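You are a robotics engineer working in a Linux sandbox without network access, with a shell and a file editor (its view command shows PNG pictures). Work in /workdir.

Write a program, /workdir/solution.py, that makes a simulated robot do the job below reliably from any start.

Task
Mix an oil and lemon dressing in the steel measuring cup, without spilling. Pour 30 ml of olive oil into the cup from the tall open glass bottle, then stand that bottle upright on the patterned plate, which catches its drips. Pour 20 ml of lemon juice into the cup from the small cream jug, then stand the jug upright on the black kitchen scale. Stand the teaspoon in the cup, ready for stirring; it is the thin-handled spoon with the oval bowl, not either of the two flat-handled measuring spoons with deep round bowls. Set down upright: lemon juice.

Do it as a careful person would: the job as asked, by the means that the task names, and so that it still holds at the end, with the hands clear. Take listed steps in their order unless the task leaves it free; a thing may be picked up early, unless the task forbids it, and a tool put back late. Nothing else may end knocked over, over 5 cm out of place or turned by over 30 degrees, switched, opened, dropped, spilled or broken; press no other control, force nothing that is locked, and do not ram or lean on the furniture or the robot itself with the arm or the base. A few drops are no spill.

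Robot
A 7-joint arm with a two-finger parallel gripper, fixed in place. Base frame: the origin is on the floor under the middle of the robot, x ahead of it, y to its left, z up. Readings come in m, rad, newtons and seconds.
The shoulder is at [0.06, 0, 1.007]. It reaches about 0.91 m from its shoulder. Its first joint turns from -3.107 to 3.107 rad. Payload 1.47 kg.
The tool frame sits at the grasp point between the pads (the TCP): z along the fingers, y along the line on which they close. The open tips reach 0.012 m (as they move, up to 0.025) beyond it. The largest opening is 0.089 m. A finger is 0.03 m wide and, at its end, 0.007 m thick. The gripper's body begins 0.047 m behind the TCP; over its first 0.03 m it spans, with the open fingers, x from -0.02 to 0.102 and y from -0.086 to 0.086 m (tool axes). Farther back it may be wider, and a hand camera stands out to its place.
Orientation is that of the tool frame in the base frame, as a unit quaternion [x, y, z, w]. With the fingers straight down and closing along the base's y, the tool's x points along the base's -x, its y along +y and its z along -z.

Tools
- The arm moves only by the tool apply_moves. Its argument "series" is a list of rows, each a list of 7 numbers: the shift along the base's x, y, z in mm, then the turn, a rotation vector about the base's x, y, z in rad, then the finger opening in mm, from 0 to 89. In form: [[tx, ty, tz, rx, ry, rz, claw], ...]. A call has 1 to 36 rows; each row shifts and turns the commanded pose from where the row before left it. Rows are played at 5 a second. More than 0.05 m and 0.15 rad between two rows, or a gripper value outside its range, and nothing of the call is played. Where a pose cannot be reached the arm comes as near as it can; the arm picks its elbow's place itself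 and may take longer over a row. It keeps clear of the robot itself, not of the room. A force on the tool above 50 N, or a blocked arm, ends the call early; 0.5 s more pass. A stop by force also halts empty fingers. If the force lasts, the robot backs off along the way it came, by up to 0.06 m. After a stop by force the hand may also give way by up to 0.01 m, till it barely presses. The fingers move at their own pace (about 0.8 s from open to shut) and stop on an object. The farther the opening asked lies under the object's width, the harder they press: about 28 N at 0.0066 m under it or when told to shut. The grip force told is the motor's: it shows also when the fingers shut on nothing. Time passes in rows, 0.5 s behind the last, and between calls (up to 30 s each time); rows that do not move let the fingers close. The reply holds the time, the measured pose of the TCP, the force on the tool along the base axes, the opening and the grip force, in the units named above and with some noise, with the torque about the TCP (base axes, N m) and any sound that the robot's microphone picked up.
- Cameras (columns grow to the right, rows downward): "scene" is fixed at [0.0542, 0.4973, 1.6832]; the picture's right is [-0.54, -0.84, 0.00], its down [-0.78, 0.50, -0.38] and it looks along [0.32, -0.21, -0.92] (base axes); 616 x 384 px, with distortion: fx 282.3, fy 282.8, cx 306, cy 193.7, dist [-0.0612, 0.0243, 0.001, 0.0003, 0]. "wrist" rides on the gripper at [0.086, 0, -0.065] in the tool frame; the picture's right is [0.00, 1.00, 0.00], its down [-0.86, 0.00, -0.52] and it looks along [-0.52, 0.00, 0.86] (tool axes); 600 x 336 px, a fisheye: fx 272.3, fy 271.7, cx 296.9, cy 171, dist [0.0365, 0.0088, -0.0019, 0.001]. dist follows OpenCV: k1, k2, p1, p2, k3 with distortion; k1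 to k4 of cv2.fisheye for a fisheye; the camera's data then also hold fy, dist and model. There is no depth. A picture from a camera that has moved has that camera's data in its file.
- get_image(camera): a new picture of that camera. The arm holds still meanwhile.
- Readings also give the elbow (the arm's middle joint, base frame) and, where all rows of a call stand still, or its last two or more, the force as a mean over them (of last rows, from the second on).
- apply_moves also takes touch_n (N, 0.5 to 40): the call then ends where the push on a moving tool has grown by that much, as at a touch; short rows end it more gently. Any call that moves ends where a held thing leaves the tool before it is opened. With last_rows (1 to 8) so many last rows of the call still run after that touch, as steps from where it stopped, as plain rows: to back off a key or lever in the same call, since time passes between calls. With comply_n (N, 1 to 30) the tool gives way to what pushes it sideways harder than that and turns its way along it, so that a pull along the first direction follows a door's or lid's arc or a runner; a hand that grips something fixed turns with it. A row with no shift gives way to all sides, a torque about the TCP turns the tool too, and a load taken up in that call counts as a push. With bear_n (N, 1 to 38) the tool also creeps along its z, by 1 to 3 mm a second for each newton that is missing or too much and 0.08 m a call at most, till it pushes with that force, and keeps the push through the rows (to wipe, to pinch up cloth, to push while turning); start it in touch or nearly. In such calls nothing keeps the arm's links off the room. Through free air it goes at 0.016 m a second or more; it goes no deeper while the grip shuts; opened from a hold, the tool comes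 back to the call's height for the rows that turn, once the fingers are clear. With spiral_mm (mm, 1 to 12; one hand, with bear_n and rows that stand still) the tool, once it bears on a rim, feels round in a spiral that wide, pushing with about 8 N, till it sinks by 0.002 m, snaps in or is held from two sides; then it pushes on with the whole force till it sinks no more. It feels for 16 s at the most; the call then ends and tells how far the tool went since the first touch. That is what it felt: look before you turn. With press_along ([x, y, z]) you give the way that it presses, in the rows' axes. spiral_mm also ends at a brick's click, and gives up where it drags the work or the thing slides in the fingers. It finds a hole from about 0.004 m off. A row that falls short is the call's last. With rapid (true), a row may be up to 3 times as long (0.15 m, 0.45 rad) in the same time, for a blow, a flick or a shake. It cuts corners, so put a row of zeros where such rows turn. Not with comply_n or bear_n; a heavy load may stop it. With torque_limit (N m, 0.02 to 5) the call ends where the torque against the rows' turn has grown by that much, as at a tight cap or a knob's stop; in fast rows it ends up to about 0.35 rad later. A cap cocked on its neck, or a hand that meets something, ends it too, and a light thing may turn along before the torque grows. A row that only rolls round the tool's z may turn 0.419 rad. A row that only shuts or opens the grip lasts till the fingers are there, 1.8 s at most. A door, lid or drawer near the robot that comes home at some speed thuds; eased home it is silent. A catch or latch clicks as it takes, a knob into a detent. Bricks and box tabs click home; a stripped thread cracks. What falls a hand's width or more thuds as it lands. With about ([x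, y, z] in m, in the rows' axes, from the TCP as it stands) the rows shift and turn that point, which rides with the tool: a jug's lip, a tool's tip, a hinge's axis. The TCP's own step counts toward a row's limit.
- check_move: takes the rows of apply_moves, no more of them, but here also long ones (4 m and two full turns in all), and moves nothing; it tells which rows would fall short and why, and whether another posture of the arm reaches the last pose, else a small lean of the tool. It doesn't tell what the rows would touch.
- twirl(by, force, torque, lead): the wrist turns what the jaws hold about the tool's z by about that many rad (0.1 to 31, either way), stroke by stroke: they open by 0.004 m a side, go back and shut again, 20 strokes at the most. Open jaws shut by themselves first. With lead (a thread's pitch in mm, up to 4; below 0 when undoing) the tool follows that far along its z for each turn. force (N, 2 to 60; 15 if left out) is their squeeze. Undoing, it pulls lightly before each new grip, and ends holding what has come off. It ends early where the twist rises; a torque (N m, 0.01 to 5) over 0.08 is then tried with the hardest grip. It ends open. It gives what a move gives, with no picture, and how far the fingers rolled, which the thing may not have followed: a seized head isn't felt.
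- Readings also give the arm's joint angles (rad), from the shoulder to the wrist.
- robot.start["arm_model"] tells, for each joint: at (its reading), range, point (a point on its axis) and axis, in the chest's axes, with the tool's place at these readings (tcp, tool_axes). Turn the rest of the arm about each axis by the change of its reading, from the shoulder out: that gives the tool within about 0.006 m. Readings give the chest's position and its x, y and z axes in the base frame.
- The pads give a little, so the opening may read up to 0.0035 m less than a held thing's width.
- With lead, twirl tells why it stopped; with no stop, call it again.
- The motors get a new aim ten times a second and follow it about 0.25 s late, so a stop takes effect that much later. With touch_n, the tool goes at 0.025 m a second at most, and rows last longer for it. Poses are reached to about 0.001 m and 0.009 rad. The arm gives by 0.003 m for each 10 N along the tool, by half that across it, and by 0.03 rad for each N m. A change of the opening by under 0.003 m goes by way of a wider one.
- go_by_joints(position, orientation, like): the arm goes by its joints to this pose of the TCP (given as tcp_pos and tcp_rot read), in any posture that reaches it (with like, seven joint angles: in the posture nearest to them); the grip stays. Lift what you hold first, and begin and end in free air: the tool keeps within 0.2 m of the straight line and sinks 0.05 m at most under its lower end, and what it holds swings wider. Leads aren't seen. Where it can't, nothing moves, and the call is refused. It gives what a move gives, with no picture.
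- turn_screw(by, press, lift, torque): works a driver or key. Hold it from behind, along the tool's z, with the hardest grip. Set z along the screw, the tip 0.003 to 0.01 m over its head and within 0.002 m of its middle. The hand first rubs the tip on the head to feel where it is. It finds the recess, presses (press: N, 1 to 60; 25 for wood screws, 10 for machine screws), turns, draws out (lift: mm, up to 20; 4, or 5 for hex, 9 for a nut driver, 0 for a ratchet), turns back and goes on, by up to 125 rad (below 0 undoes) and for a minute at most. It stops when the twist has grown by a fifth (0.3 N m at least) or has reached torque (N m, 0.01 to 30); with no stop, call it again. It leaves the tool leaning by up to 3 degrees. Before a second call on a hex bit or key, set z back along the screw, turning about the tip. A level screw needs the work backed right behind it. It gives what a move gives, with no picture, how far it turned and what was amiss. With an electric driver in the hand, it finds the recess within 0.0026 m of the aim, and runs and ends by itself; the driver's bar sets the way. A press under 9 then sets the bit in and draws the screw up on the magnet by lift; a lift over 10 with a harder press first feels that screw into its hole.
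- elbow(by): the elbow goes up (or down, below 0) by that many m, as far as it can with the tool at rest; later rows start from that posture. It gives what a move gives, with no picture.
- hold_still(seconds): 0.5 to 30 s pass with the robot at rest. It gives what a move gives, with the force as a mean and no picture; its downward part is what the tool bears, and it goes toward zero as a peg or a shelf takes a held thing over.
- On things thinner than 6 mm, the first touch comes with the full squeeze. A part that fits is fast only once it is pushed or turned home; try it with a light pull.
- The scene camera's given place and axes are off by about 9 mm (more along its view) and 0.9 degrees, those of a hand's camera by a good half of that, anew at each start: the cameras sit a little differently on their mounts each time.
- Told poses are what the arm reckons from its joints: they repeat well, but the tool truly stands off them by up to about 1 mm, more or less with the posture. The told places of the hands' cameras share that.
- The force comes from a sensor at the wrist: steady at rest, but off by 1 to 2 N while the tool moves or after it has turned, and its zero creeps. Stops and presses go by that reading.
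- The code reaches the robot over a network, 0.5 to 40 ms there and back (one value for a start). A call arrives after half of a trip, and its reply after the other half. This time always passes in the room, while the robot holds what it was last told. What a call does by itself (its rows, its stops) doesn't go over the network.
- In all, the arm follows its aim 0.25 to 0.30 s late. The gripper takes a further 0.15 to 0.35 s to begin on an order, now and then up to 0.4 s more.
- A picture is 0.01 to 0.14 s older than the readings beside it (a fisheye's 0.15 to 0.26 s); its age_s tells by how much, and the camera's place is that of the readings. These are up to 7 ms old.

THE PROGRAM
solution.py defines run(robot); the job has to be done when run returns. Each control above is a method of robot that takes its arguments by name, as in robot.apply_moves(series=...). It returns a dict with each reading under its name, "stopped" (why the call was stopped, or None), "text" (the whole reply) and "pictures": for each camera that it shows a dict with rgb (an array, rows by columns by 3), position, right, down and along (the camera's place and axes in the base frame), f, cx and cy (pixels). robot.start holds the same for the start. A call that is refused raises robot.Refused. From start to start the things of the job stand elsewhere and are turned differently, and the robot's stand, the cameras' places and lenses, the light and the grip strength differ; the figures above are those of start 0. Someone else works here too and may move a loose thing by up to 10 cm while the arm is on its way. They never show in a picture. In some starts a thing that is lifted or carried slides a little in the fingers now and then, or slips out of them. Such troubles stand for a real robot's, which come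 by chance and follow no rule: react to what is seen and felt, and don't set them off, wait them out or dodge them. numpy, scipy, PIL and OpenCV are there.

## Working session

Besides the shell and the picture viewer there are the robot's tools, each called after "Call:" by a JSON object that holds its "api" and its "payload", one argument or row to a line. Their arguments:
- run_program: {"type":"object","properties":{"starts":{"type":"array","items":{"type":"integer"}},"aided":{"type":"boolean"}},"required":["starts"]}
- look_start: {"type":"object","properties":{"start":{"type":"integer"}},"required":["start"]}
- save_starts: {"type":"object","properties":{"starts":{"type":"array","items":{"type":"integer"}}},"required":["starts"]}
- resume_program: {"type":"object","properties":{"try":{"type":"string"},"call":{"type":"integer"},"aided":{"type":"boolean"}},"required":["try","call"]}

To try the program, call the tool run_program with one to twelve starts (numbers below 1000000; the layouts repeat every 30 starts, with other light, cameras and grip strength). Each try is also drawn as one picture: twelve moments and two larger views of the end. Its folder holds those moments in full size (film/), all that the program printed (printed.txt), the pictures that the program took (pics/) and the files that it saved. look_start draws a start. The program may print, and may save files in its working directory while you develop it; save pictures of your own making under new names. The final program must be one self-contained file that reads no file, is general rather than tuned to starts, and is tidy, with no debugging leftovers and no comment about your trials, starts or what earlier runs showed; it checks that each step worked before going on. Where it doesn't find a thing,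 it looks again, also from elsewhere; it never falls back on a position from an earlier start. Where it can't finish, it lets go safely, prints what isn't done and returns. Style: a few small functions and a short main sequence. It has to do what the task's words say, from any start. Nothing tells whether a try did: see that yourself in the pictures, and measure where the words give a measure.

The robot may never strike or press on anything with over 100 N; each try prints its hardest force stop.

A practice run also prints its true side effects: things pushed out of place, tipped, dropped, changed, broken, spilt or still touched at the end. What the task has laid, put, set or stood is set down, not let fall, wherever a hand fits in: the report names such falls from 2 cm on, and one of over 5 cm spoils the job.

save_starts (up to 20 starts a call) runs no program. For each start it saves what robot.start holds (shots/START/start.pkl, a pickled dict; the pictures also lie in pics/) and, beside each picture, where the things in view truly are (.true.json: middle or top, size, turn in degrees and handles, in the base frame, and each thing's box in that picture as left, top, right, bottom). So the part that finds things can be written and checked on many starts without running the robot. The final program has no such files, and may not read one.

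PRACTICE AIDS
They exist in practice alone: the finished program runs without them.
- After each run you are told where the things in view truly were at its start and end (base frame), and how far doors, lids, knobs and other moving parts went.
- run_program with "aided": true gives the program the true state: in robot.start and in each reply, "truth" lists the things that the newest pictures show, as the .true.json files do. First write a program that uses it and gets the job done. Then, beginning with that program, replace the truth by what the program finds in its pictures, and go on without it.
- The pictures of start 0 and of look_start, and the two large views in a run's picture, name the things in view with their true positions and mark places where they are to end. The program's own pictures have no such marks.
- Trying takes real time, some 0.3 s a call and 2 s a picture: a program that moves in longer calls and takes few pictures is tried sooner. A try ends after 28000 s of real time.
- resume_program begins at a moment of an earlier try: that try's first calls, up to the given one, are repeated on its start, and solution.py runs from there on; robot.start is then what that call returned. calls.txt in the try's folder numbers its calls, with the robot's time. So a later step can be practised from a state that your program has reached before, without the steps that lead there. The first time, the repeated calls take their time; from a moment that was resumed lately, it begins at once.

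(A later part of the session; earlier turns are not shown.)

View /workdir/v/s.png

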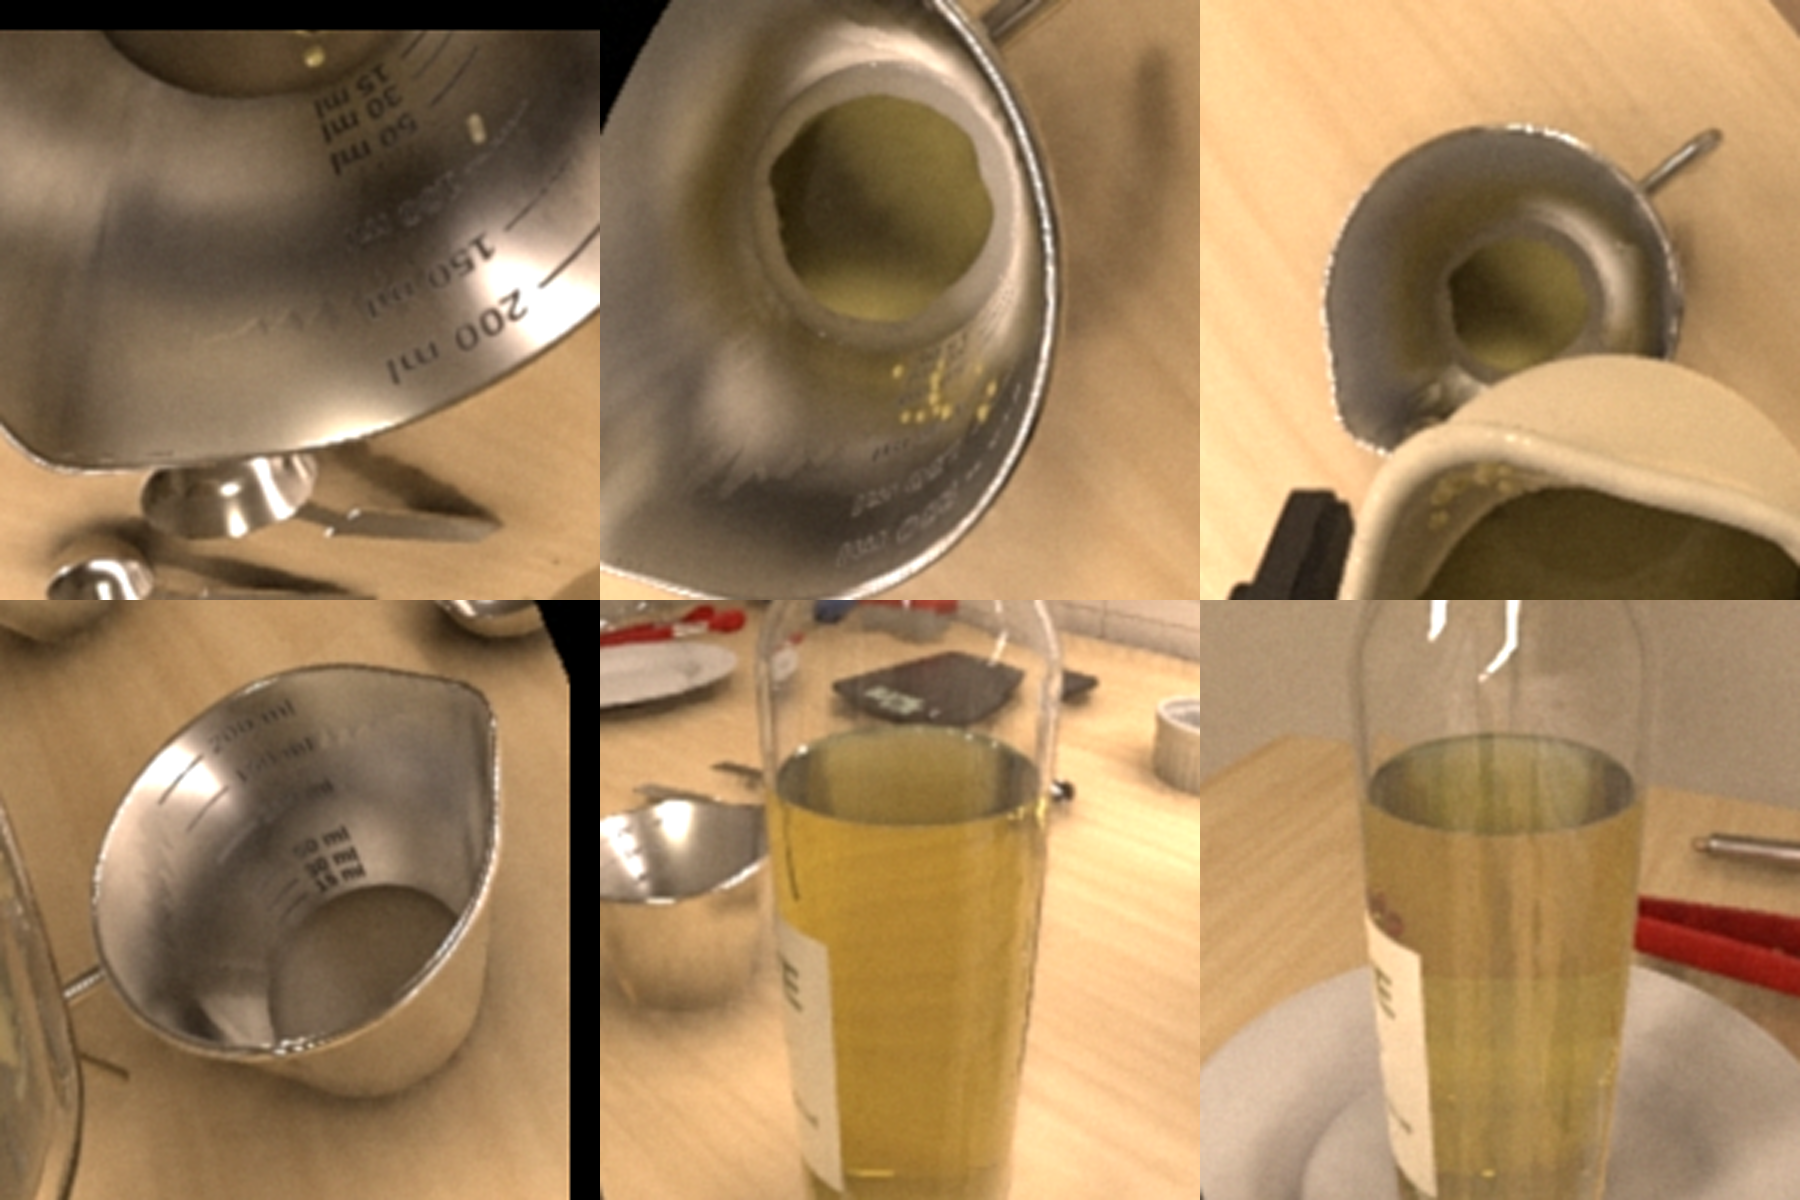

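```bash
cd /workdir; ls; wc -l src/*.py dev/*.py; cat src/a_geom.py src/c_plan.py src/d_arm.py
```

```text
dev
mont.py
pics
rect.py
runs
shots
solution.py
src
start0
t1.py
t2.py
t3.py
t4.py
t5.py
v
vs.py
zoom.py
   74 src/a_geom.py
  187 src/c_plan.py
   69 src/d_arm.py
  102 dev/base.py
   78 dev/common.py
   32 dev/e1.py
   27 dev/e2.py
   24 dev/e3.py
   84 dev/kin.py
    5 dev/offl.py
  682 total
"""Mix an oil and lemon dressing in the steel measuring cup.

Things are found by fitting their outlines to the pictures.  Each handling (grasp, carry, pour, set
down) is chosen from many sampled routes, played through on a model of the arm.  The liquids are dosed
in small pours, with the level in the cup measured after each.  Lengths are in m, angles in rad.
"""
from dataclasses import dataclass

import cv2
import numpy as np
from scipy import ndimage, optimize
from scipy.spatial.transform import Rotation

X, Y, Z = np.eye(3)
DEG = np.pi / 180
COUNTER = 0.9
RNG = np.random.default_rng(0)


class Trouble(Exception):
    """A step could not be done."""


# ---------------------------------------------------------------- poses (4 x 4, singly or in batches)

def shift(*xyz):
    v = np.stack(np.broadcast_arrays(*xyz), -1) if len(xyz) == 3 else np.asarray(xyz[0], float)
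    pose = np.tile(np.eye(4), v.shape[:-1] + (1, 1))
    pose[..., :3, 3] = v
    return pose


def turn(axis, angle=1.0):
    v = np.asarray(axis) * np.asarray(angle, float)[..., None]
    pose = np.tile(np.eye(4), v.shape[:-1] + (1, 1))
    pose[..., :3, :3] = Rotation.from_rotvec(v.reshape(-1, 3)).as_matrix().reshape(v.shape + (3,))
    return pose


def place_of(pose):
    return pose[..., :3, 3]


def carried(pose, points):
    """Points given in the frame of a pose, in the base frame."""
    return points @ np.swapaxes(pose[..., :3, :3], -1, -2) + place_of(pose)[..., None, :]


def gap(a, b):
    """Shift and rotation vector that lead from pose a to pose b."""
    rot = b[..., :3, :3] @ np.swapaxes(a[..., :3, :3], -1, -2)
    rotvec = Rotation.from_matrix(rot.reshape(-1, 3, 3)).as_rotvec().reshape(rot.shape[:-1])
    return place_of(b) - place_of(a), rotvec


def moved(pose, step, rotvec):
    out = turn(rotvec) @ pose
    out[..., :3, 3] = place_of(pose) + step
    return out


def heading(direction):
    return np.arctan2(direction[..., 1], direction[..., 0])


def wrapped(angle):
    return (angle + np.pi) % (2 * np.pi) - np.pi


def pointing(azimuth, pitch):
    """The tool pointing along an azimuth, pitch below level, with its camera on top."""
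    return turn(Z, azimuth) @ turn(Y, np.pi / 2 + pitch) @ turn(Z, np.pi)


# ---------------------------------------------------------------- a model of the arm, and routes tried on it

SHOULDER = np.array([0.06, 0.0, 1.007])
MAST = (-0.11, 0.175, 0.035, 1.5)            # obstacles are upright cylinders: x, y, radius, top
HEAD = np.array([-0.08, 0.18, 1.55])
PALM = [(0, y, -0.07, 0.025) for y in (-0.03, 0, 0.03)] + [(0, y, -0.11, 0.036) for y in (-0.017, 0.017)] + [
    (0.089, 0, -0.086, 0.021), (0.055, 0, -0.115, 0.015), (-0.042, 0, -0.104, 0.025), (0, 0, -0.165, 0.045),
    (0, 0, -0.21, 0.043), (0, 0, -0.255, 0.043)]


def hand_balls(opening):
    """Balls (x, y, z, radius) that cover the hand, in the tool frame."""
    y, tip = opening / 2, 0.025 - 1.6 * opening ** 2
    finger = [(x, y + 0.005, tip - back, 0.009) for x in (-0.008, 0.008) for back in (0.008, 0.03)]
    finger += [(0, 0.04 + 0.75 * y, -0.045 - 0.6 * y, 0.013), (0, 0.02 + 0.85 * y, -0.045, 0.013)]
    return np.array(PALM + finger + [(x, -y, z, r) for x, y, z, r in finger])


def clear_of(centres, radii, obstacles):
    """The least distance from the balls of each candidate to the obstacles."""
    x, y, radius, top = np.array(obstacles).T
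    side = np.hypot(centres[..., :1] - x, centres[..., 1:2] - y) - radius
    above = centres[..., 2:] - top
    distance = np.where((side > 0) & (above > 0), np.hypot(side, above), np.maximum(side, above))
    return (distance.min(-1) - radii).min(-1)


class ArmModel:
    """Kinematics and clearances for batches of joint angles."""

    def __init__(self, start):
        told, chest = start["arm_model"], np.array(start["chest position"])
        self.at, (self.low, self.high) = np.array(told["at"]), np.array(told["range"]).T
        self.points = np.vstack([told["point"], told["tcp"]]) + chest
        self.axes = np.array(told["axis"]) / np.linalg.norm(told["axis"], axis=1, keepdims=True)
        self.cross = np.cross(np.eye(3), self.axes[:, None])
        self.tool = Rotation.from_matrix(np.transpose(told["tool_axes"])).as_matrix()

    def forward(self, q):
        """The tool's pose, and the joints' places and axes."""
        a = (q - self.at)[..., None, None]
        turns = np.eye(3) + np.sin(a) * self.cross + (1 - np.cos(a)) * (self.cross @ self.cross)
        points, axes, rot = np.empty((len(q), 8, 3)), np.empty((len(q), 7, 3)), np.eye(3)
        points[:, 0] = self.points[0]
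        for i in range(7):
            rot = rot @ turns[:, i]
            axes[:, i] = rot @ self.axes[i]
            points[:, i + 1] = points[:, i] + rot @ (self.points[i + 1] - self.points[i])
        pose = shift(points[:, 7])
        pose[:, :3, :3] = rot @ self.tool
        return pose, points[:, :7], axes

    def reach(self, q, goal, rounds, damping=1e-4):
        """The joints nearest to q that reach the goals, as the robot picks them, and what is left over."""
        for done in range(rounds + 1):
            pose, points, axes = self.forward(q)
            error = np.hstack(gap(pose, goal))
            if done == rounds:
                return q, np.abs(error).max(1)
            jac = np.concatenate([np.cross(axes, place_of(pose)[:, None] - points), axes], 2)
            step = (jac @ np.linalg.solve(jac.swapaxes(1, 2) @ jac + damping * np.eye(6), error[..., None]))[..., 0]
            q = np.clip(q + step / np.maximum(1, 2 * np.abs(step).max(1, keepdims=True)), self.low, self.high)

    def freedom(self, q):
        return np.minimum(q - self.low, self.high - q).min(1)

    def clearance(self, q, obstacles, opening=0.089, touching=()):
        """The room left to the counter, the obstacles and the robot itself.  The fingers may meet the
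        counter and the things in touching, which the rest of the arm has to keep off."""
        pose, points, axes = self.forward(q)
        upper = [points[:, 2] - axes[:, 2] * back for back in (0.2, 0.1, 0)]
        fore = [points[:, 3] - axes[:, 3] * 0.03] + [points[:, 4] - axes[:, 4] * back for back in (0.3, 0.23, 0.16)]
        wrist = [points[:, 4] - axes[:, 4] * 0.09 - axes[:, 5] * 0.04, points[:, 4] - axes[:, 5] * 0.045, points[:, 4]]
        hand = hand_balls(opening)
        centres = np.concatenate([np.stack(upper + fore + wrist, 1), carried(pose, hand[:, :3])], 1)
        radii = np.r_[0.06, 0.06, 0.06, 0.085, 0.06, 0.055, 0.05, 0.05, 0.052, 0.052, hand[:, 3]]

        def apart(a, b):
            return (np.linalg.norm(centres[:, a, None] - centres[:, None, b], axis=3) - radii[a, None] - radii[b]).min((1, 2))

        body = slice(0, 10 + len(PALM))
        room = [clear_of(centres, radii, [MAST, *obstacles]),
                (centres[:, body, 2] - radii[body]).min(1) - COUNTER,
                (np.linalg.norm(centres - HEAD, axis=2) - radii).min(1) - 0.12,
                clear_of(centres[:, 5:], radii[5:], [(*SHOULDER[:2], 0.075, 1.075)]),
                apart(slice(7, None), slice(0, 3)), apart(slice(10, None), slice(3, 7)) + 0.01]
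        if touching:
            room.append(clear_of(centres[:, :10], radii[:10], touching))
        else:
            room.append((centres[..., 2] - radii).min(1) - COUNTER)
        return np.min(room, 0)


class Routes:
    """Candidate routes of the hand, extended leg by leg; those that the arm can't follow drop out.
    Whatever array is set as an attribute holds one row for each candidate."""

    def __init__(self, model, q, **choices):
        self.model = model
        self.first = self.q = q
        self.pose = model.forward(q)[0]
        self.room, self.freedom, self.cost = np.ones(len(q)), np.ones(len(q)), np.zeros(len(q))
        vars(self).update(choices)

    @classmethod
    def anywhere(cls, model, poses, **choices):
        """Routes that begin at the poses, in whatever posture."""
        seeds = RNG.uniform(0.7 * model.low, 0.7 * model.high, (len(poses), 7))
        seeds[:, 0] = heading(place_of(poses) - SHOULDER) + RNG.normal(0, 0.8, len(poses))
        seeds[:, 1:3] *= 0.5
        q, error = model.reach(seeds, poses, 25, 1e-3)
        routes = cls(model, q, **choices)
        routes.pose = poses
        routes.keep((error < 1e-3) & (model.freedom(q) > 0.15))
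        return routes

    def __len__(self):
        return len(self.q)

    def keep(self, which):
        vars(self).update({name: rows[which] for name, rows in vars(self).items() if isinstance(rows, np.ndarray)})
        if not len(self):
            raise Trouble("the arm has no clear way")

    def score(self):
        return np.minimum(self.room / 0.03, 1) + np.minimum(self.freedom / 0.4, 1) - self.cost

    def branch(self, count):
        """Copy the candidates, the better ones more often, to try different next legs on them."""
        weight = np.exp(2.5 * self.score())
        self.keep(RNG.choice(len(self), count, p=weight / weight.sum()))
        return count

    def follow(self, name, poses, obstacles, load=None, least=0.008, **hand):
        """Add a leg through the poses.  load: balls of a held thing, whose frame the tool has at self.grip."""
        setattr(self, name, np.stack([np.broadcast_to(pose, self.pose.shape) for pose in poses], 1))
        for k in range(len(poses)):
            step, rotvec = gap(self.pose, getattr(self, name)[:, k])
            parts = int(max(np.linalg.norm(step, axis=1).max() / 0.03, np.linalg.norm(rotvec, axis=1).max() / 0.15)) + 1
            self.step, self.rotvec = step / parts, rotvec / parts
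            for _ in range(parts):
                self.pose = moved(self.pose, self.step, self.rotvec)
                q, error = self.model.reach(self.q, self.pose, 2)
                swing, self.q = np.abs(q - self.q).max(1), q
                allowed = 0.02 + 2.5 * np.linalg.norm(self.rotvec, axis=1) + 10 * np.linalg.norm(self.step, axis=1)
                self.room = np.minimum(self.room, self.model.clearance(q, obstacles, **hand))
                if load is not None:
                    centres = carried(self.pose @ np.linalg.inv(self.grip), load[:, :3])
                    fixed = [MAST, (*SHOULDER[:2], 0.12, 1.4), (0, 0, 2, COUNTER)]
                    self.room = np.minimum(self.room, clear_of(centres, load[:, 3], fixed + obstacles))
                self.freedom = np.minimum(self.freedom, self.model.freedom(q))
                self.cost = self.cost + 0.04 * swing
                self.keep((error < 2e-3) & (swing < allowed) & (self.room > least) & (self.freedom > 0.08))

    def best(self, count=1):
        self.keep(np.argsort(-self.score())[:count])
        return self


def joint_line(a, b, step):
    return np.linspace(a, b, int(np.abs(b - a).max() / step) + 2)


def joint_way(model, start, goal, obstacles):
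    """Joint angles to pass through on a clear way from start to goal."""
    need = min(0.05, model.clearance(np.array([start, goal]), obstacles).min() - 0.004)

    def free(a, b):
        return model.clearance(joint_line(a, b, 0.05), obstacles).min() >= need

    if free(start, goal):
        return [goal]
    trees = [[start]], [[goal]]
    for attempt in range(1500):
        near = start + (goal - start) * RNG.uniform() + RNG.normal(0, 0.25 + attempt / 400, 7)
        via = np.clip(near, model.low + 0.1, model.high - 0.1)
        joined = []
        for tree in trees:
            way = min(tree, key=lambda way: np.linalg.norm(way[-1] - via) + 0.5 * len(way))
            if free(way[-1], via):
                tree.append(way + [via])
                joined.append(way)
        if len(joined) == 2:
            return joined[0][1:] + [via] + joined[1][::-1]
    raise Trouble("the arm has no clear way")


# ---------------------------------------------------------------- the arm itself

class Arm:
    """Moves the robot and keeps the pose and the opening that it was last told."""

    def __init__(self, robot):
        self.robot, self.reading, self.model = robot, robot.start, ArmModel(robot.start)
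        self.pose, self.opening = self.measured(), 0.089

    def measured(self):
        return shift(self.reading["tcp_pos"]) @ turn(Rotation.from_quat(self.reading["tcp_rot"]).as_rotvec())

    def joints(self):
        return np.array(self.reading["joint angles"])

    def play(self, poses, **options):
        """Send one row for each pose.  Tells why the robot stopped early, if it did."""
        for k in range(0, len(poses), 36):
            rows = []
            for pose in poses[k:k + 36]:
                step, rotvec = gap(self.pose, pose)
                rows.append([*(1000 * step).tolist(), *rotvec.tolist(), 1000 * float(self.opening)])
                self.pose = pose
            self.reading = self.robot.apply_moves(series=rows, **options)
            step, rotvec = gap(self.pose, self.measured())
            if self.reading["stopped"] or np.linalg.norm(step) > 0.012 or np.linalg.norm(rotvec) > 0.08:
                self.pose = self.measured()
                return self.reading["stopped"] or "fell short"
        return None

    def glide(self, poses, speed=0.12, **options):
        """Go through the poses, easing in and out so that nothing sloshes."""
        corners = np.array([self.pose, *poses])
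        step, rotvec = gap(corners[:-1], corners[1:])
        length = np.maximum(np.linalg.norm(step, axis=1), 0.25 * np.linalg.norm(rotvec, axis=1)) + 1e-9
        ends = np.r_[0, np.cumsum(length)]
        count = np.arange(int(ends[-1] / (0.2 * speed) + 2 * min(1, ends[-1] / 0.03)) + 1)
        pace = np.minimum(np.minimum(count, count[::-1]) + 1, 3)
        along = np.cumsum(pace) / pace.sum() * ends[-1]
        leg = np.clip(np.searchsorted(ends, along) - 1, 0, len(length) - 1)
        part = ((along - ends[leg]) / length[leg])[:, None]
        return self.play(moved(corners[leg], step[leg] * part, rotvec[leg] * part), **options)

    def go(self, poses, speed=0.12):
        stop = self.glide(poses, speed)
        if stop:
            raise Trouble("the arm stopped: " + stop)

    def grip(self, opening):
        self.opening = opening
        self.play([self.pose] * 3)
        return self.reading["gripper_width"]

    def swing(self, goal, obstacles):
        """Take the empty hand to a posture."""
        for via in joint_way(self.model, self.joints(), goal, obstacles):
            for q in joint_line(self.joints(), via, 0.8)[1:]:
                pose = self.model.forward(q[None])[0][0]
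                try:
                    self.reading = self.robot.go_by_joints(position=place_of(pose).tolist(), like=q.tolist(),
                                                           orientation=Rotation.from_matrix(pose[:3, :3]).as_quat().tolist())
                except self.robot.Refused as refusal:
                    raise Trouble(f"the arm would not move: {refusal}")
                self.pose = pose
                if self.reading["stopped"]:
                    self.pose = self.measured()
                    raise Trouble("the arm stopped: " + self.reading["stopped"])
```

```bash
cd /workdir; cat dev/common.py dev/e3.py; cat dev/base.py; cat vs.py mont.py zoom.py rect.py
```

```text
import pickle
np.set_printoptions(precision=4, suppress=True, linewidth=160)
U=RNG.uniform
SHOTS=[]
def shot(arm,cam='wrist',tag=''):
    r=arm.robot.get_image(camera=cam); p=dict(r['pictures'][cam]); p['tag']=tag; p['cam']=cam
    p['read']={k:v for k,v in arm.reading.items() if k not in('pictures','truth')}; p['truth']=r.get('truth')
    SHOTS.append(p); return p
def save(robot,name='e.pkl'): pickle.dump({'shots':SHOTS,'start':robot.start},open(name,'wb'))
def world(truth):
    T={x['name']:x for x in truth}
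    def P(n,off=0,add=0):
        t=T[n]; c=t.get('centre',t.get('top')); return shift(c[0],c[1],COUNTER)@turn(Z,t['yaw']*DEG)@shift(off,0,0)@turn(Z,add)
    sc=P('kitchen scale pan',0,np.pi/2)
    return dict(bottle=P('olive oil bottle'),cup=P('steel measuring cup',0.015),jug=P('lemon juice jug',-0.019,np.pi),plate=P('salad plate'),scale=sc,spoon=P('teaspoon'),bowl=sc@shift(-0.203,-0.47,0),salt=sc@shift(0.006,-0.24,0))
def obst(W,*skip):
    D=dict(bottle=(0.033,0.268),cup=(0.044,0.065),jug=(0.04,0.1),plate=(0.115,0.021),scale=(0.12,0.018),bowl=(0.135,0.095),salt=(0.07,0.046))
    o=[(*place_of(W[n])[:2],r,COUNTER+h) for n,(r,h) in D.items() if n not in skip]
    if 'jug' not in skip: o.append((*place_of(W['jug']@shift(-0.055,0,0))[:2],0.025,0.985))
    if 'cup' not in skip: o.append((*place_of(W['cup']@shift(-0.056,0,0))[:2],0.013,0.962))
    return o
BOT=np.array([(0,0,z,0.034) for z in (0.025,0.06,0.095,0.13,0.165)]+[(0,0,z,0.015) for z in (0.21,0.235,0.257)])
JUG=np.array([(0,0,0.036,0.038),(0,0,0.072,0.030),(0.028,0,0.094,0.01),(-0.052,0,0.055,0.028)])
CAMERA=shift(0.086,0,-0.065)@turn(Y,-np.arctan2(0.518,0.855))@turn(Z,np.pi/2)   # x right, y down, z along
def carry(r,name,goal,ob,load,**kw):
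    a=r.pose@np.linalg.inv(r.grip); n=len(r)
    d=wrapped(heading(goal[:,:3,0])-heading(a[:,:3,0])); d=np.where((np.abs(d)>2)&(U(size=n)<0.5),d-2*np.pi*np.sign(d),d)
    pa,pb=place_of(a).copy(),place_of(goal).copy()
    mid=(pa+pb)/2; out=mid-SHOULDER; out[:,2]=0; mid=mid+out/np.linalg.norm(out,axis=1,keepdims=True)*U(0,0.15,(n,1))+Z*U(0,0.1,(n,1))
    r.follow(name,[shift(mid)@turn(Z,heading(a[:,:3,0])+d/2)@r.grip,goal@r.grip],ob,load,**kw)
def tilted(kind,spot,t):
    if kind=='bottle':
        lip=np.array([0.012,0,0.268]); up=np.maximum(0,COUNTER+0.04+0.268*np.cos(t*DEG)+0.02*np.sin(t*DEG)-spot[...,2,3])
    else:
        lip=np.array([0.038,0,0.1]); up=0.075*max(0,np.cos(t*DEG)-np.cos(55*DEG))/(1-np.cos(55*DEG))+0*spot[...,2,3]
    return spot@shift(0,0,up)@turn(Y,t*DEG)@shift(-lip)
def plan(model,W,kind,dest,N=1500):
    log=[]
    if kind=='bottle':
        grip=shift(0,0,U(0.12,0.135,N*2))@pointing(U(-np.pi,np.pi,N*2),U(0,12,N*2)*DEG); load=BOT; tilts=(20,40,60,75,82,89); op=0.064
    else:
        grip=shift(0,0,0.078+np.zeros(N*2))@pointing(U(-30,30,N*2)*DEG,U(40,65,N*2)*DEG); load=JUG; tilts=(25,55,70,85); op=0.06
    g=W[kind]@grip; r=Routes.anywhere(model,g@shift(0,0,-0.11),grip=grip); log.append(len(r))
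    try:
        ob=obst(W,kind); me=[o for o in obst(W) if o not in ob]
        r.follow('at',[r.pose],obst(W))
        r.follow('approach',[W[kind]@r.grip],ob,touching=me); log.append(len(r))
        r.follow('lift',[shift(0,0,0.12)@r.pose],ob,opening=op); log.append(len(r))
        n=r.branch(N)
        if kind=='bottle':
            spin=RNG.choice([-1,1],n)*U(80,100,n)*DEG-heading(r.grip[:,:3,2]); r.grip=turn(Z,spin)@r.grip
        az=U(-np.pi,np.pi,n); h=U(0.018,0.045,n); r.cost=r.cost+h*20
        r.spot=shift(place_of(W['cup'])+Z*(0.065+h[:,None]))@turn(Z,az)@shift(-0.012,0,0)
        ready=shift(0,0,0.06 if kind=='bottle' else 0.01)@tilted(kind,r.spot,0)@shift(-0.1 if kind=='bottle' else 0,0,0)
        carry(r,'go',ready,ob,load,opening=op); log.append(len(r))
        r.follow('tilt',[tilted(kind,r.spot,t)@shift(-0.1*max(0,1-t/60) if kind=='bottle' else 0,0,0)@r.grip for t in tilts],ob,load,opening=op); log.append(len(r))
        r.follow('untilt',[r.tilt[:,k] for k in range(len(tilts)-2,-1,-1)]+[r.go[:,-1]],ob,load,opening=op)
        n=r.branch(N)
        off=U(-1,1,(n,2))*(0.01 if kind=='bottle' else 0.03); r.cost=r.cost+np.hypot(*off.T)*10
        r.down=dest@shift(off[:,0],off[:,1],0)@turn(Z,U(-np.pi,np.pi,n))
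        carry(r,'go2',shift(0,0,0.07)@r.down,ob,load,opening=op); log.append(len(r))
        r.follow('lower',[r.down@r.grip,r.down@r.grip@shift(0,0,-0.11)],ob); log.append(len(r))
        r.best(); G=r.grip[0]
        print(kind,log,'room %.3f free %.2f cost %.2f'%(r.room[0],r.freedom[0],r.cost[0]),'pitch %.0f'%(np.arcsin(-G[2,2])/DEG),'az %.0f'%(wrapped(heading(r.approach[0,0,:3,2])-heading(place_of(W[kind])-SHOULDER))/DEG),'h %.3f'%(r.spot[0,2,3]-0.965),np.round(r.first[0],1))
        return r
    except Trouble as e: print(kind,log,'FAIL')
def inspect_pose(model,q,grip,cup,ob,load,op,maxtilt,N=3000):
    """tool poses near the present one from which the camera sees into the cup"""
    r=Routes(model,np.tile(q,(N,1)),grip=np.tile(grip,(N,1,1)))
    goal=turn(RNG.normal(0,0.45,(N,3)))@r.pose
    ray=np.c_[U(-0.85,0.85,N),U(-0.3,0.15,N)]; t=np.linalg.norm(ray,axis=1,keepdims=True); ray=np.c_[np.sin(t)*ray/t,np.cos(t)]
    cam=goal@CAMERA; d=(cam[:,:3,:3]@ray[...,None])[...,0]; dist=U(0.13,0.22,(N,1))
    goal[:,:3,3]+=place_of(cup)+Z*0.03-d*dist-place_of(cam)
    axis=(goal@np.linalg.inv(grip))[:,:3,2]
    r.goal=goal; r.elev=np.arcsin(-d[:,2])/DEG; r.dist=dist[:,0]; r.ray=ray; r.cost=dist[:,0]*3+np.linalg.norm(np.hstack(gap(r.pose,goal)),axis=1)*0.5
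    r.keep((axis[:,2]>np.cos(maxtilt*DEG))&(r.elev>52)&(r.elev<68)&(np.abs(ray[:,0])>0.66))
    r.follow('look',[r.goal],ob,load,opening=op); n=len(r); r.best(); print('inspect',n,r.elev,r.dist,r.ray,r.room)
    return r.look[0,0]
def run(robot):
    arm=Arm(robot); W=world(robot.start['truth']); m=arm.model
    arm.go([shift(0,0,0.08)@arm.pose])
    try:
      for kind,dest,op,angles,load,safe in (('bottle',W['plate']@shift(0,0,0.008),0.064,(78,80,81,82,83),BOT,62),('jug',W['scale']@shift(0,0,0.018),0.06,(50,56,62,68),JUG,40)):
        r=plan(m,W,kind,dest)
        arm.swing(r.first[0],obst(W)); print(arm.joints()-r.first[0]); shot(arm,tag='pre')
        arm.go(r.approach[0]); print('grip',arm.grip(0.0),arm.reading['gripper_force'],arm.reading['ft_force']); shot(arm,tag='held')
        arm.go(r.lift[0]); print('lift',arm.reading['ft_force'],arm.reading['wrist_torque'],arm.reading['gripper_width']); s=shot(arm,tag='lifted'); print([t for t in s['truth'] if kind in t['name']])
        arm.go(r.go[0]); arm.go(r.tilt[0,:3 if kind=='bottle' else 1])
        home=tilted(kind,r.spot[0],safe)@r.grip[0]; arm.go([home])
        look=inspect_pose(m,arm.joints(),r.grip[0],W['cup'],obst(W,kind),load,op,safe)
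        arm.go([look]); shot(arm,tag='cup0')
        for a in angles:
            arm.go([home]+[tilted(kind,r.spot[0],t)@r.grip[0] for t in (a-8,a-4)]); arm.go([tilted(kind,r.spot[0],a)@r.grip[0]],0.02)
            arm.reading=robot.hold_still(seconds=0.5)
            s=shot(arm,tag=f'pour{a}'); shot(arm,'scene',f'pour{a}')
            print(a,arm.reading['clock'],arm.reading['ft_force'],arm.reading['wrist_torque'],arm.reading['gripper_width'],np.arccos((arm.measured()@np.linalg.inv(r.grip[0]))[2,2])/DEG,[(t['centre'],t['tilt']) for t in s['truth'] if kind in t['name']],[k for k in arm.reading if 'sound' in k or 'heard' in k])
            arm.reading=robot.hold_still(seconds=2); print(arm.reading['text'][-300:] if a==angles[-1] else '')
            arm.go([tilted(kind,r.spot[0],t)@r.grip[0] for t in (a-4,a-8)]+[home]); arm.go([look]); shot(arm,tag=f'cup{a}')
        arm.go([home]); arm.go(r.untilt[0,-3 if kind=='bottle' else -2:]); shot(arm,tag='upright')
        arm.go(r.go2[0]); print(arm.glide([shift(0,0,0.012)@r.lower[0,0]])); print(arm.glide([shift(0,0,-0.01)@r.lower[0,0]],0.01,touch_n=3),place_of(arm.pose)-place_of(r.lower[0,0]),arm.reading['ft_force'])
        arm.grip(0.089); arm.go([r.lower[0,1]]); shot(arm,tag='placed'); W[kind]=r.down[0]
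    finally: save(robot)
import time, pickle
import numpy as np, cv2
from scipy.spatial.transform import Rotation as Rot
np.set_printoptions(precision=4, suppress=True, linewidth=160)
UP=np.array([0,0,1.0])
def rv(v): return cv2.Rodrigues(np.asarray(v,float))[0]
def log(R): return Rot.from_matrix(R).as_rotvec()
def tool(az,pitch,roll=0.0):
    """fingers point along azimuth az, pitch below level; roll 0 = camera above"""
    z=np.array([np.cos(az)*np.cos(pitch),np.sin(az)*np.cos(pitch),-np.sin(pitch)])
    x=np.array([np.cos(az)*np.sin(pitch),np.sin(az)*np.sin(pitch),np.cos(pitch)])
    return np.column_stack([x,np.cross(z,x),z])@rv([0,0,roll])
class Kin:
    def __init__(s,start):
        m=start['arm_model']; o=np.array(start['chest position'])
        s.q0=np.array(m['at']); s.lim=np.array(m['range']); s.pt=np.array(m['point'])+o
        s.ax=np.array(m['axis']); s.ax/=np.linalg.norm(s.ax,axis=1)[:,None]
        s.p=np.array(m['tcp'])+o; s.R=Rot.from_matrix(np.array(m['tool_axes']).T).as_matrix()
    def fk(s,q):
        R=np.eye(3); t=np.zeros(3); P=[];A=[]
        for i in range(7):
            P.append(R@s.pt[i]+t); A.append(R@s.ax[i])
            Ri=rv(s.ax[i]*(q[i]-s.q0[i])); t=t+R@(s.pt[i]-Ri@s.pt[i]); R=R@Ri
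        return R@s.p+t,R@s.R,np.array(P),np.array(A)
    def ik(s,q,p,R,n=30,lam=1e-3):
        q=np.array(q,float)
        for k in range(n):
            pp,RR,P,A=s.fk(q); e=np.r_[p-pp,log(R@RR.T)]
            if np.abs(e).max()<2e-4: return q,True
            J=np.vstack([np.cross(A,pp-P).T,A.T])
            d=J.T@np.linalg.solve(J@J.T+lam**2*np.eye(6),e)
            d*=min(1,0.4/np.abs(d).max())
            q=np.clip(q+d,s.lim[:,0],s.lim[:,1])
        return q,False
class Arm:
    def __init__(s,robot):
        s.rb=robot; s.r=robot.start; s.kin=Kin(robot.start); s.grip=89; s.logd=[]; s.shots=[]
        s.sync()
    def sync(s):
        s.p=np.array(s.r['tcp_pos']); s.R=Rot.from_quat(s.r['tcp_rot']).as_matrix()
    @property
    def q(s): return np.array(s.r['joint angles'])
    def note(s,kind,r):
        s.r=r; s.logd.append((kind,{k:v for k,v in r.items() if k not in('pictures',)},s.p.copy(),s.R.copy()))
        if r['stopped']: print('STOP',kind,r['stopped']); s.sync()
        return r
    def move(s,p,R=None,step=0.03,turn=0.1,grip=None,**kw):
        R=s.R if R is None else R
        if grip is not None: s.grip=grip
        d=np.array(p)-s.p; w=log(R@s.R.T)
        n=int(max(1,np.ceil(np.linalg.norm(d)/step),np.ceil(np.linalg.norm(w)/turn)))
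        while n>0:
            k=min(n,36); dd=(np.array(p)-s.p)/n; ww=log(R@s.R.T)/n
            r=s.rb.apply_moves(series=[[*map(float,dd*1000),*map(float,ww),float(s.grip)]]*k,**kw)
            s.p=s.p+dd*k; s.R=rv(ww*k)@s.R; n-=k
            s.note('move',r)
            if r['stopped']: return r
        if np.linalg.norm(s.p-r['tcp_pos'])>0.005: print('SHORT',s.p,r['tcp_pos'],r['text'][-200:]); s.sync()
        return r
    def joints(s,p,R,like=None):
        kw={} if like is None else {'like':[float(a) for a in like]}
        r=s.rb.go_by_joints(position=[float(a) for a in p],orientation=[float(a) for a in Rot.from_matrix(R).as_quat()],**kw)
        s.p=np.array(p,float); s.R=R
        return s.note('joints',r)
    def shot(s,cam='wrist',tag=''):
        r=s.rb.get_image(camera=cam); p=dict(r['pictures'][cam]); p['tag']=tag; p['cam']=cam
        p['read']={k:v for k,v in s.r.items() if k not in('pictures','truth')}; p['truth']=r.get('truth')
        s.shots.append(p); return p
    def save(s,name):
        pickle.dump({'log':s.logd,'shots':s.shots,'start':s.rb.start},open(name,'wb'))
def truth(r,name):
    for t in r['truth']:
        if t['name']==name: return t
def project(c,P):
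    d=np.asarray(P,float)-c['position']; x=d@c['right']; y=d@c['down']; z=d@c['along']; k=c['dist']
    if c['model']=='fisheye':
        r=np.hypot(x,y)+1e-12; t=np.arctan2(r,z); t2=t*t
        s=t*(1+t2*(k[0]+t2*(k[1]+t2*(k[2]+t2*k[3]))))/r; a=x*s;b=y*s
    else:
        z=np.maximum(z,1e-3); a=x/z;b=y/z;r2=a*a+b*b; s=1+r2*(k[0]+r2*(k[1]+r2*k[4]))
        a,b=a*s+2*k[2]*a*b+k[3]*(r2+2*a*a),b*s+k[2]*(r2+2*b*b)+2*k[3]*a*b
    return np.stack([c['f']*a+c['cx'],c['fy']*b+c['cy']],-1)
def rays(c,uv):
    uv=np.asarray(uv,float); a=(uv[...,0]-c['cx'])/c['f']; b=(uv[...,1]-c['cy'])/c['fy']; k=c['dist']
    if c['model']=='fisheye':
        td=np.hypot(a,b)+1e-12; t=td.copy()
        for _ in range(8): t2=t*t; t=td/(1+t2*(k[0]+t2*(k[1]+t2*(k[2]+t2*k[3]))))
        x,y,z=np.sin(t)*a/td,np.sin(t)*b/td,np.cos(t)
    else:
        x,y=a,b
        for _ in range(10):
            r2=x*x+y*y; s=1+r2*(k[0]+r2*(k[1]+r2*k[4]))
            x,y=(a-2*k[2]*x*y-k[3]*(r2+2*x*x))/s,(b-k[2]*(r2+2*y*y)-2*k[3]*x*y)/s
        z=np.ones_like(x)
    d=x[...,None]*c['right']+y[...,None]*c['down']+z[...,None]*c['along']
    return d/np.linalg.norm(d,axis=-1,keepdims=True)
CAM=np.array([0.086,0,-0.065]); CAM_PITCH=np.arctan2(0.518,0.855)
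def view_pose(target,az,elev,dist):
    """tool pose whose camera looks at target along azimuth az, elev below level"""
    R=tool(az,elev-CAM_PITCH)
    d=np.array([np.cos(az)*np.cos(elev),np.sin(az)*np.cos(elev),-np.sin(elev)])
    return np.array(target)-d*dist-R@CAM,R
import sys,pickle,cv2,numpy as np
from mont import mont
d=pickle.load(open(sys.argv[1],'rb'))
sel=d['shots'][int(sys.argv[2]):int(sys.argv[3])] if len(sys.argv)>3 else d['shots']
ims=[]
for k,s in enumerate(sel):
    i=np.ascontiguousarray(s['rgb'][...,::-1]); cv2.putText(i,f"{k+(int(sys.argv[2]) if len(sys.argv)>3 else 0)} {s['tag']}",(5,20),0,0.6,(0,255,0),2); ims.append(i)
mont(ims,int(sys.argv[4]) if len(sys.argv)>4 else 3,'v/s.png')
import sys, numpy as np, cv2
def mont(ims, cols, out):
    h=max(i.shape[0] for i in ims); w=max(i.shape[1] for i in ims)
    rows=(len(ims)+cols-1)//cols
    M=np.zeros((rows*h,cols*w,3),np.uint8)
    for k,i in enumerate(ims):
        if i.ndim==2: i=cv2.cvtColor(i,cv2.COLOR_GRAY2BGR)
        M[k//cols*h:k//cols*h+i.shape[0],k%cols*w:k%cols*w+i.shape[1]]=i
    cv2.imwrite(out,M)
if __name__=='__main__':
    for g in range(3):
        ims=[]
        for s in range(g*10,g*10+10):
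            i=cv2.imread(f'shots/{s}/pics/000_scene.png')
            cv2.putText(i,str(s),(5,25),0,0.8,(0,255,0),2); ims.append(i)
        mont(ims,3,f'v/scenes{g}.png')
import sys,pickle,cv2,numpy as np
from mont import mont
def crop(s,cx,cy,h,k=3,g=1.0):
    i=s['rgb'][...,::-1]; i=cv2.copyMakeBorder(i,200,200,200,200,0)[cy-h+200:cy+h+200,cx-h+200:cx+h+200]
    i=np.clip(i*g,0,255).astype('u1')
    return cv2.resize(i,None,fx=k,fy=k,interpolation=cv2.INTER_CUBIC)
import sys; sys.path.insert(0,'dev')
from base import *
from mont import mont
def rect(s,o,ex,ey,xr,yr,res,grid=0.01,gain=1.0,lab=2):
    X,Y=np.meshgrid(np.arange(xr[0],xr[1],res),np.arange(yr[1],yr[0],-res))
    P=np.array(o)+X[...,None]*ex+Y[...,None]*ey; uv=project(s,P).astype('f4')
    im=cv2.remap(np.ascontiguousarray(s['rgb'][...,::-1]),uv[...,0],uv[...,1],cv2.INTER_CUBIC)
    im=np.clip(im*gain,0,255).astype('u1'); ov=im.copy()
    if grid:
      for k in range(int(np.ceil(xr[0]/grid)),int(xr[1]/grid)+1):
        x=int(round((k*grid-xr[0])/res)); cv2.line(ov,(x,0),(x,im.shape[0]),(0,255,0) if k else (0,0,255),1)
        if k%lab==0: cv2.putText(im,str(round(k*grid*1000)),(x-10,12),0,0.35,(255,0,0),1);cv2.putText(ov,str(round(k*grid*1000)),(x-10,12),0,0.35,(255,0,0),1)
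      for k in range(int(np.ceil(yr[0]/grid)),int(yr[1]/grid)+1):
        y=int(round((yr[1]-k*grid)/res)); cv2.line(ov,(0,y),(im.shape[1],y),(0,255,0) if k else (0,0,255),1)
        if k%lab==0: cv2.putText(im,str(round(k*grid*1000)),(2,y+4),0,0.35,(255,0,0),1);cv2.putText(ov,str(round(k*grid*1000)),(2,y+4),0,0.35,(255,0,0),1)
    return cv2.addWeighted(im,0.7,ov,0.3,0)
def pose(s): return np.array(s['read']['tcp_pos']),Rot.from_quat(s['read']['tcp_rot']).as_matrix()
```

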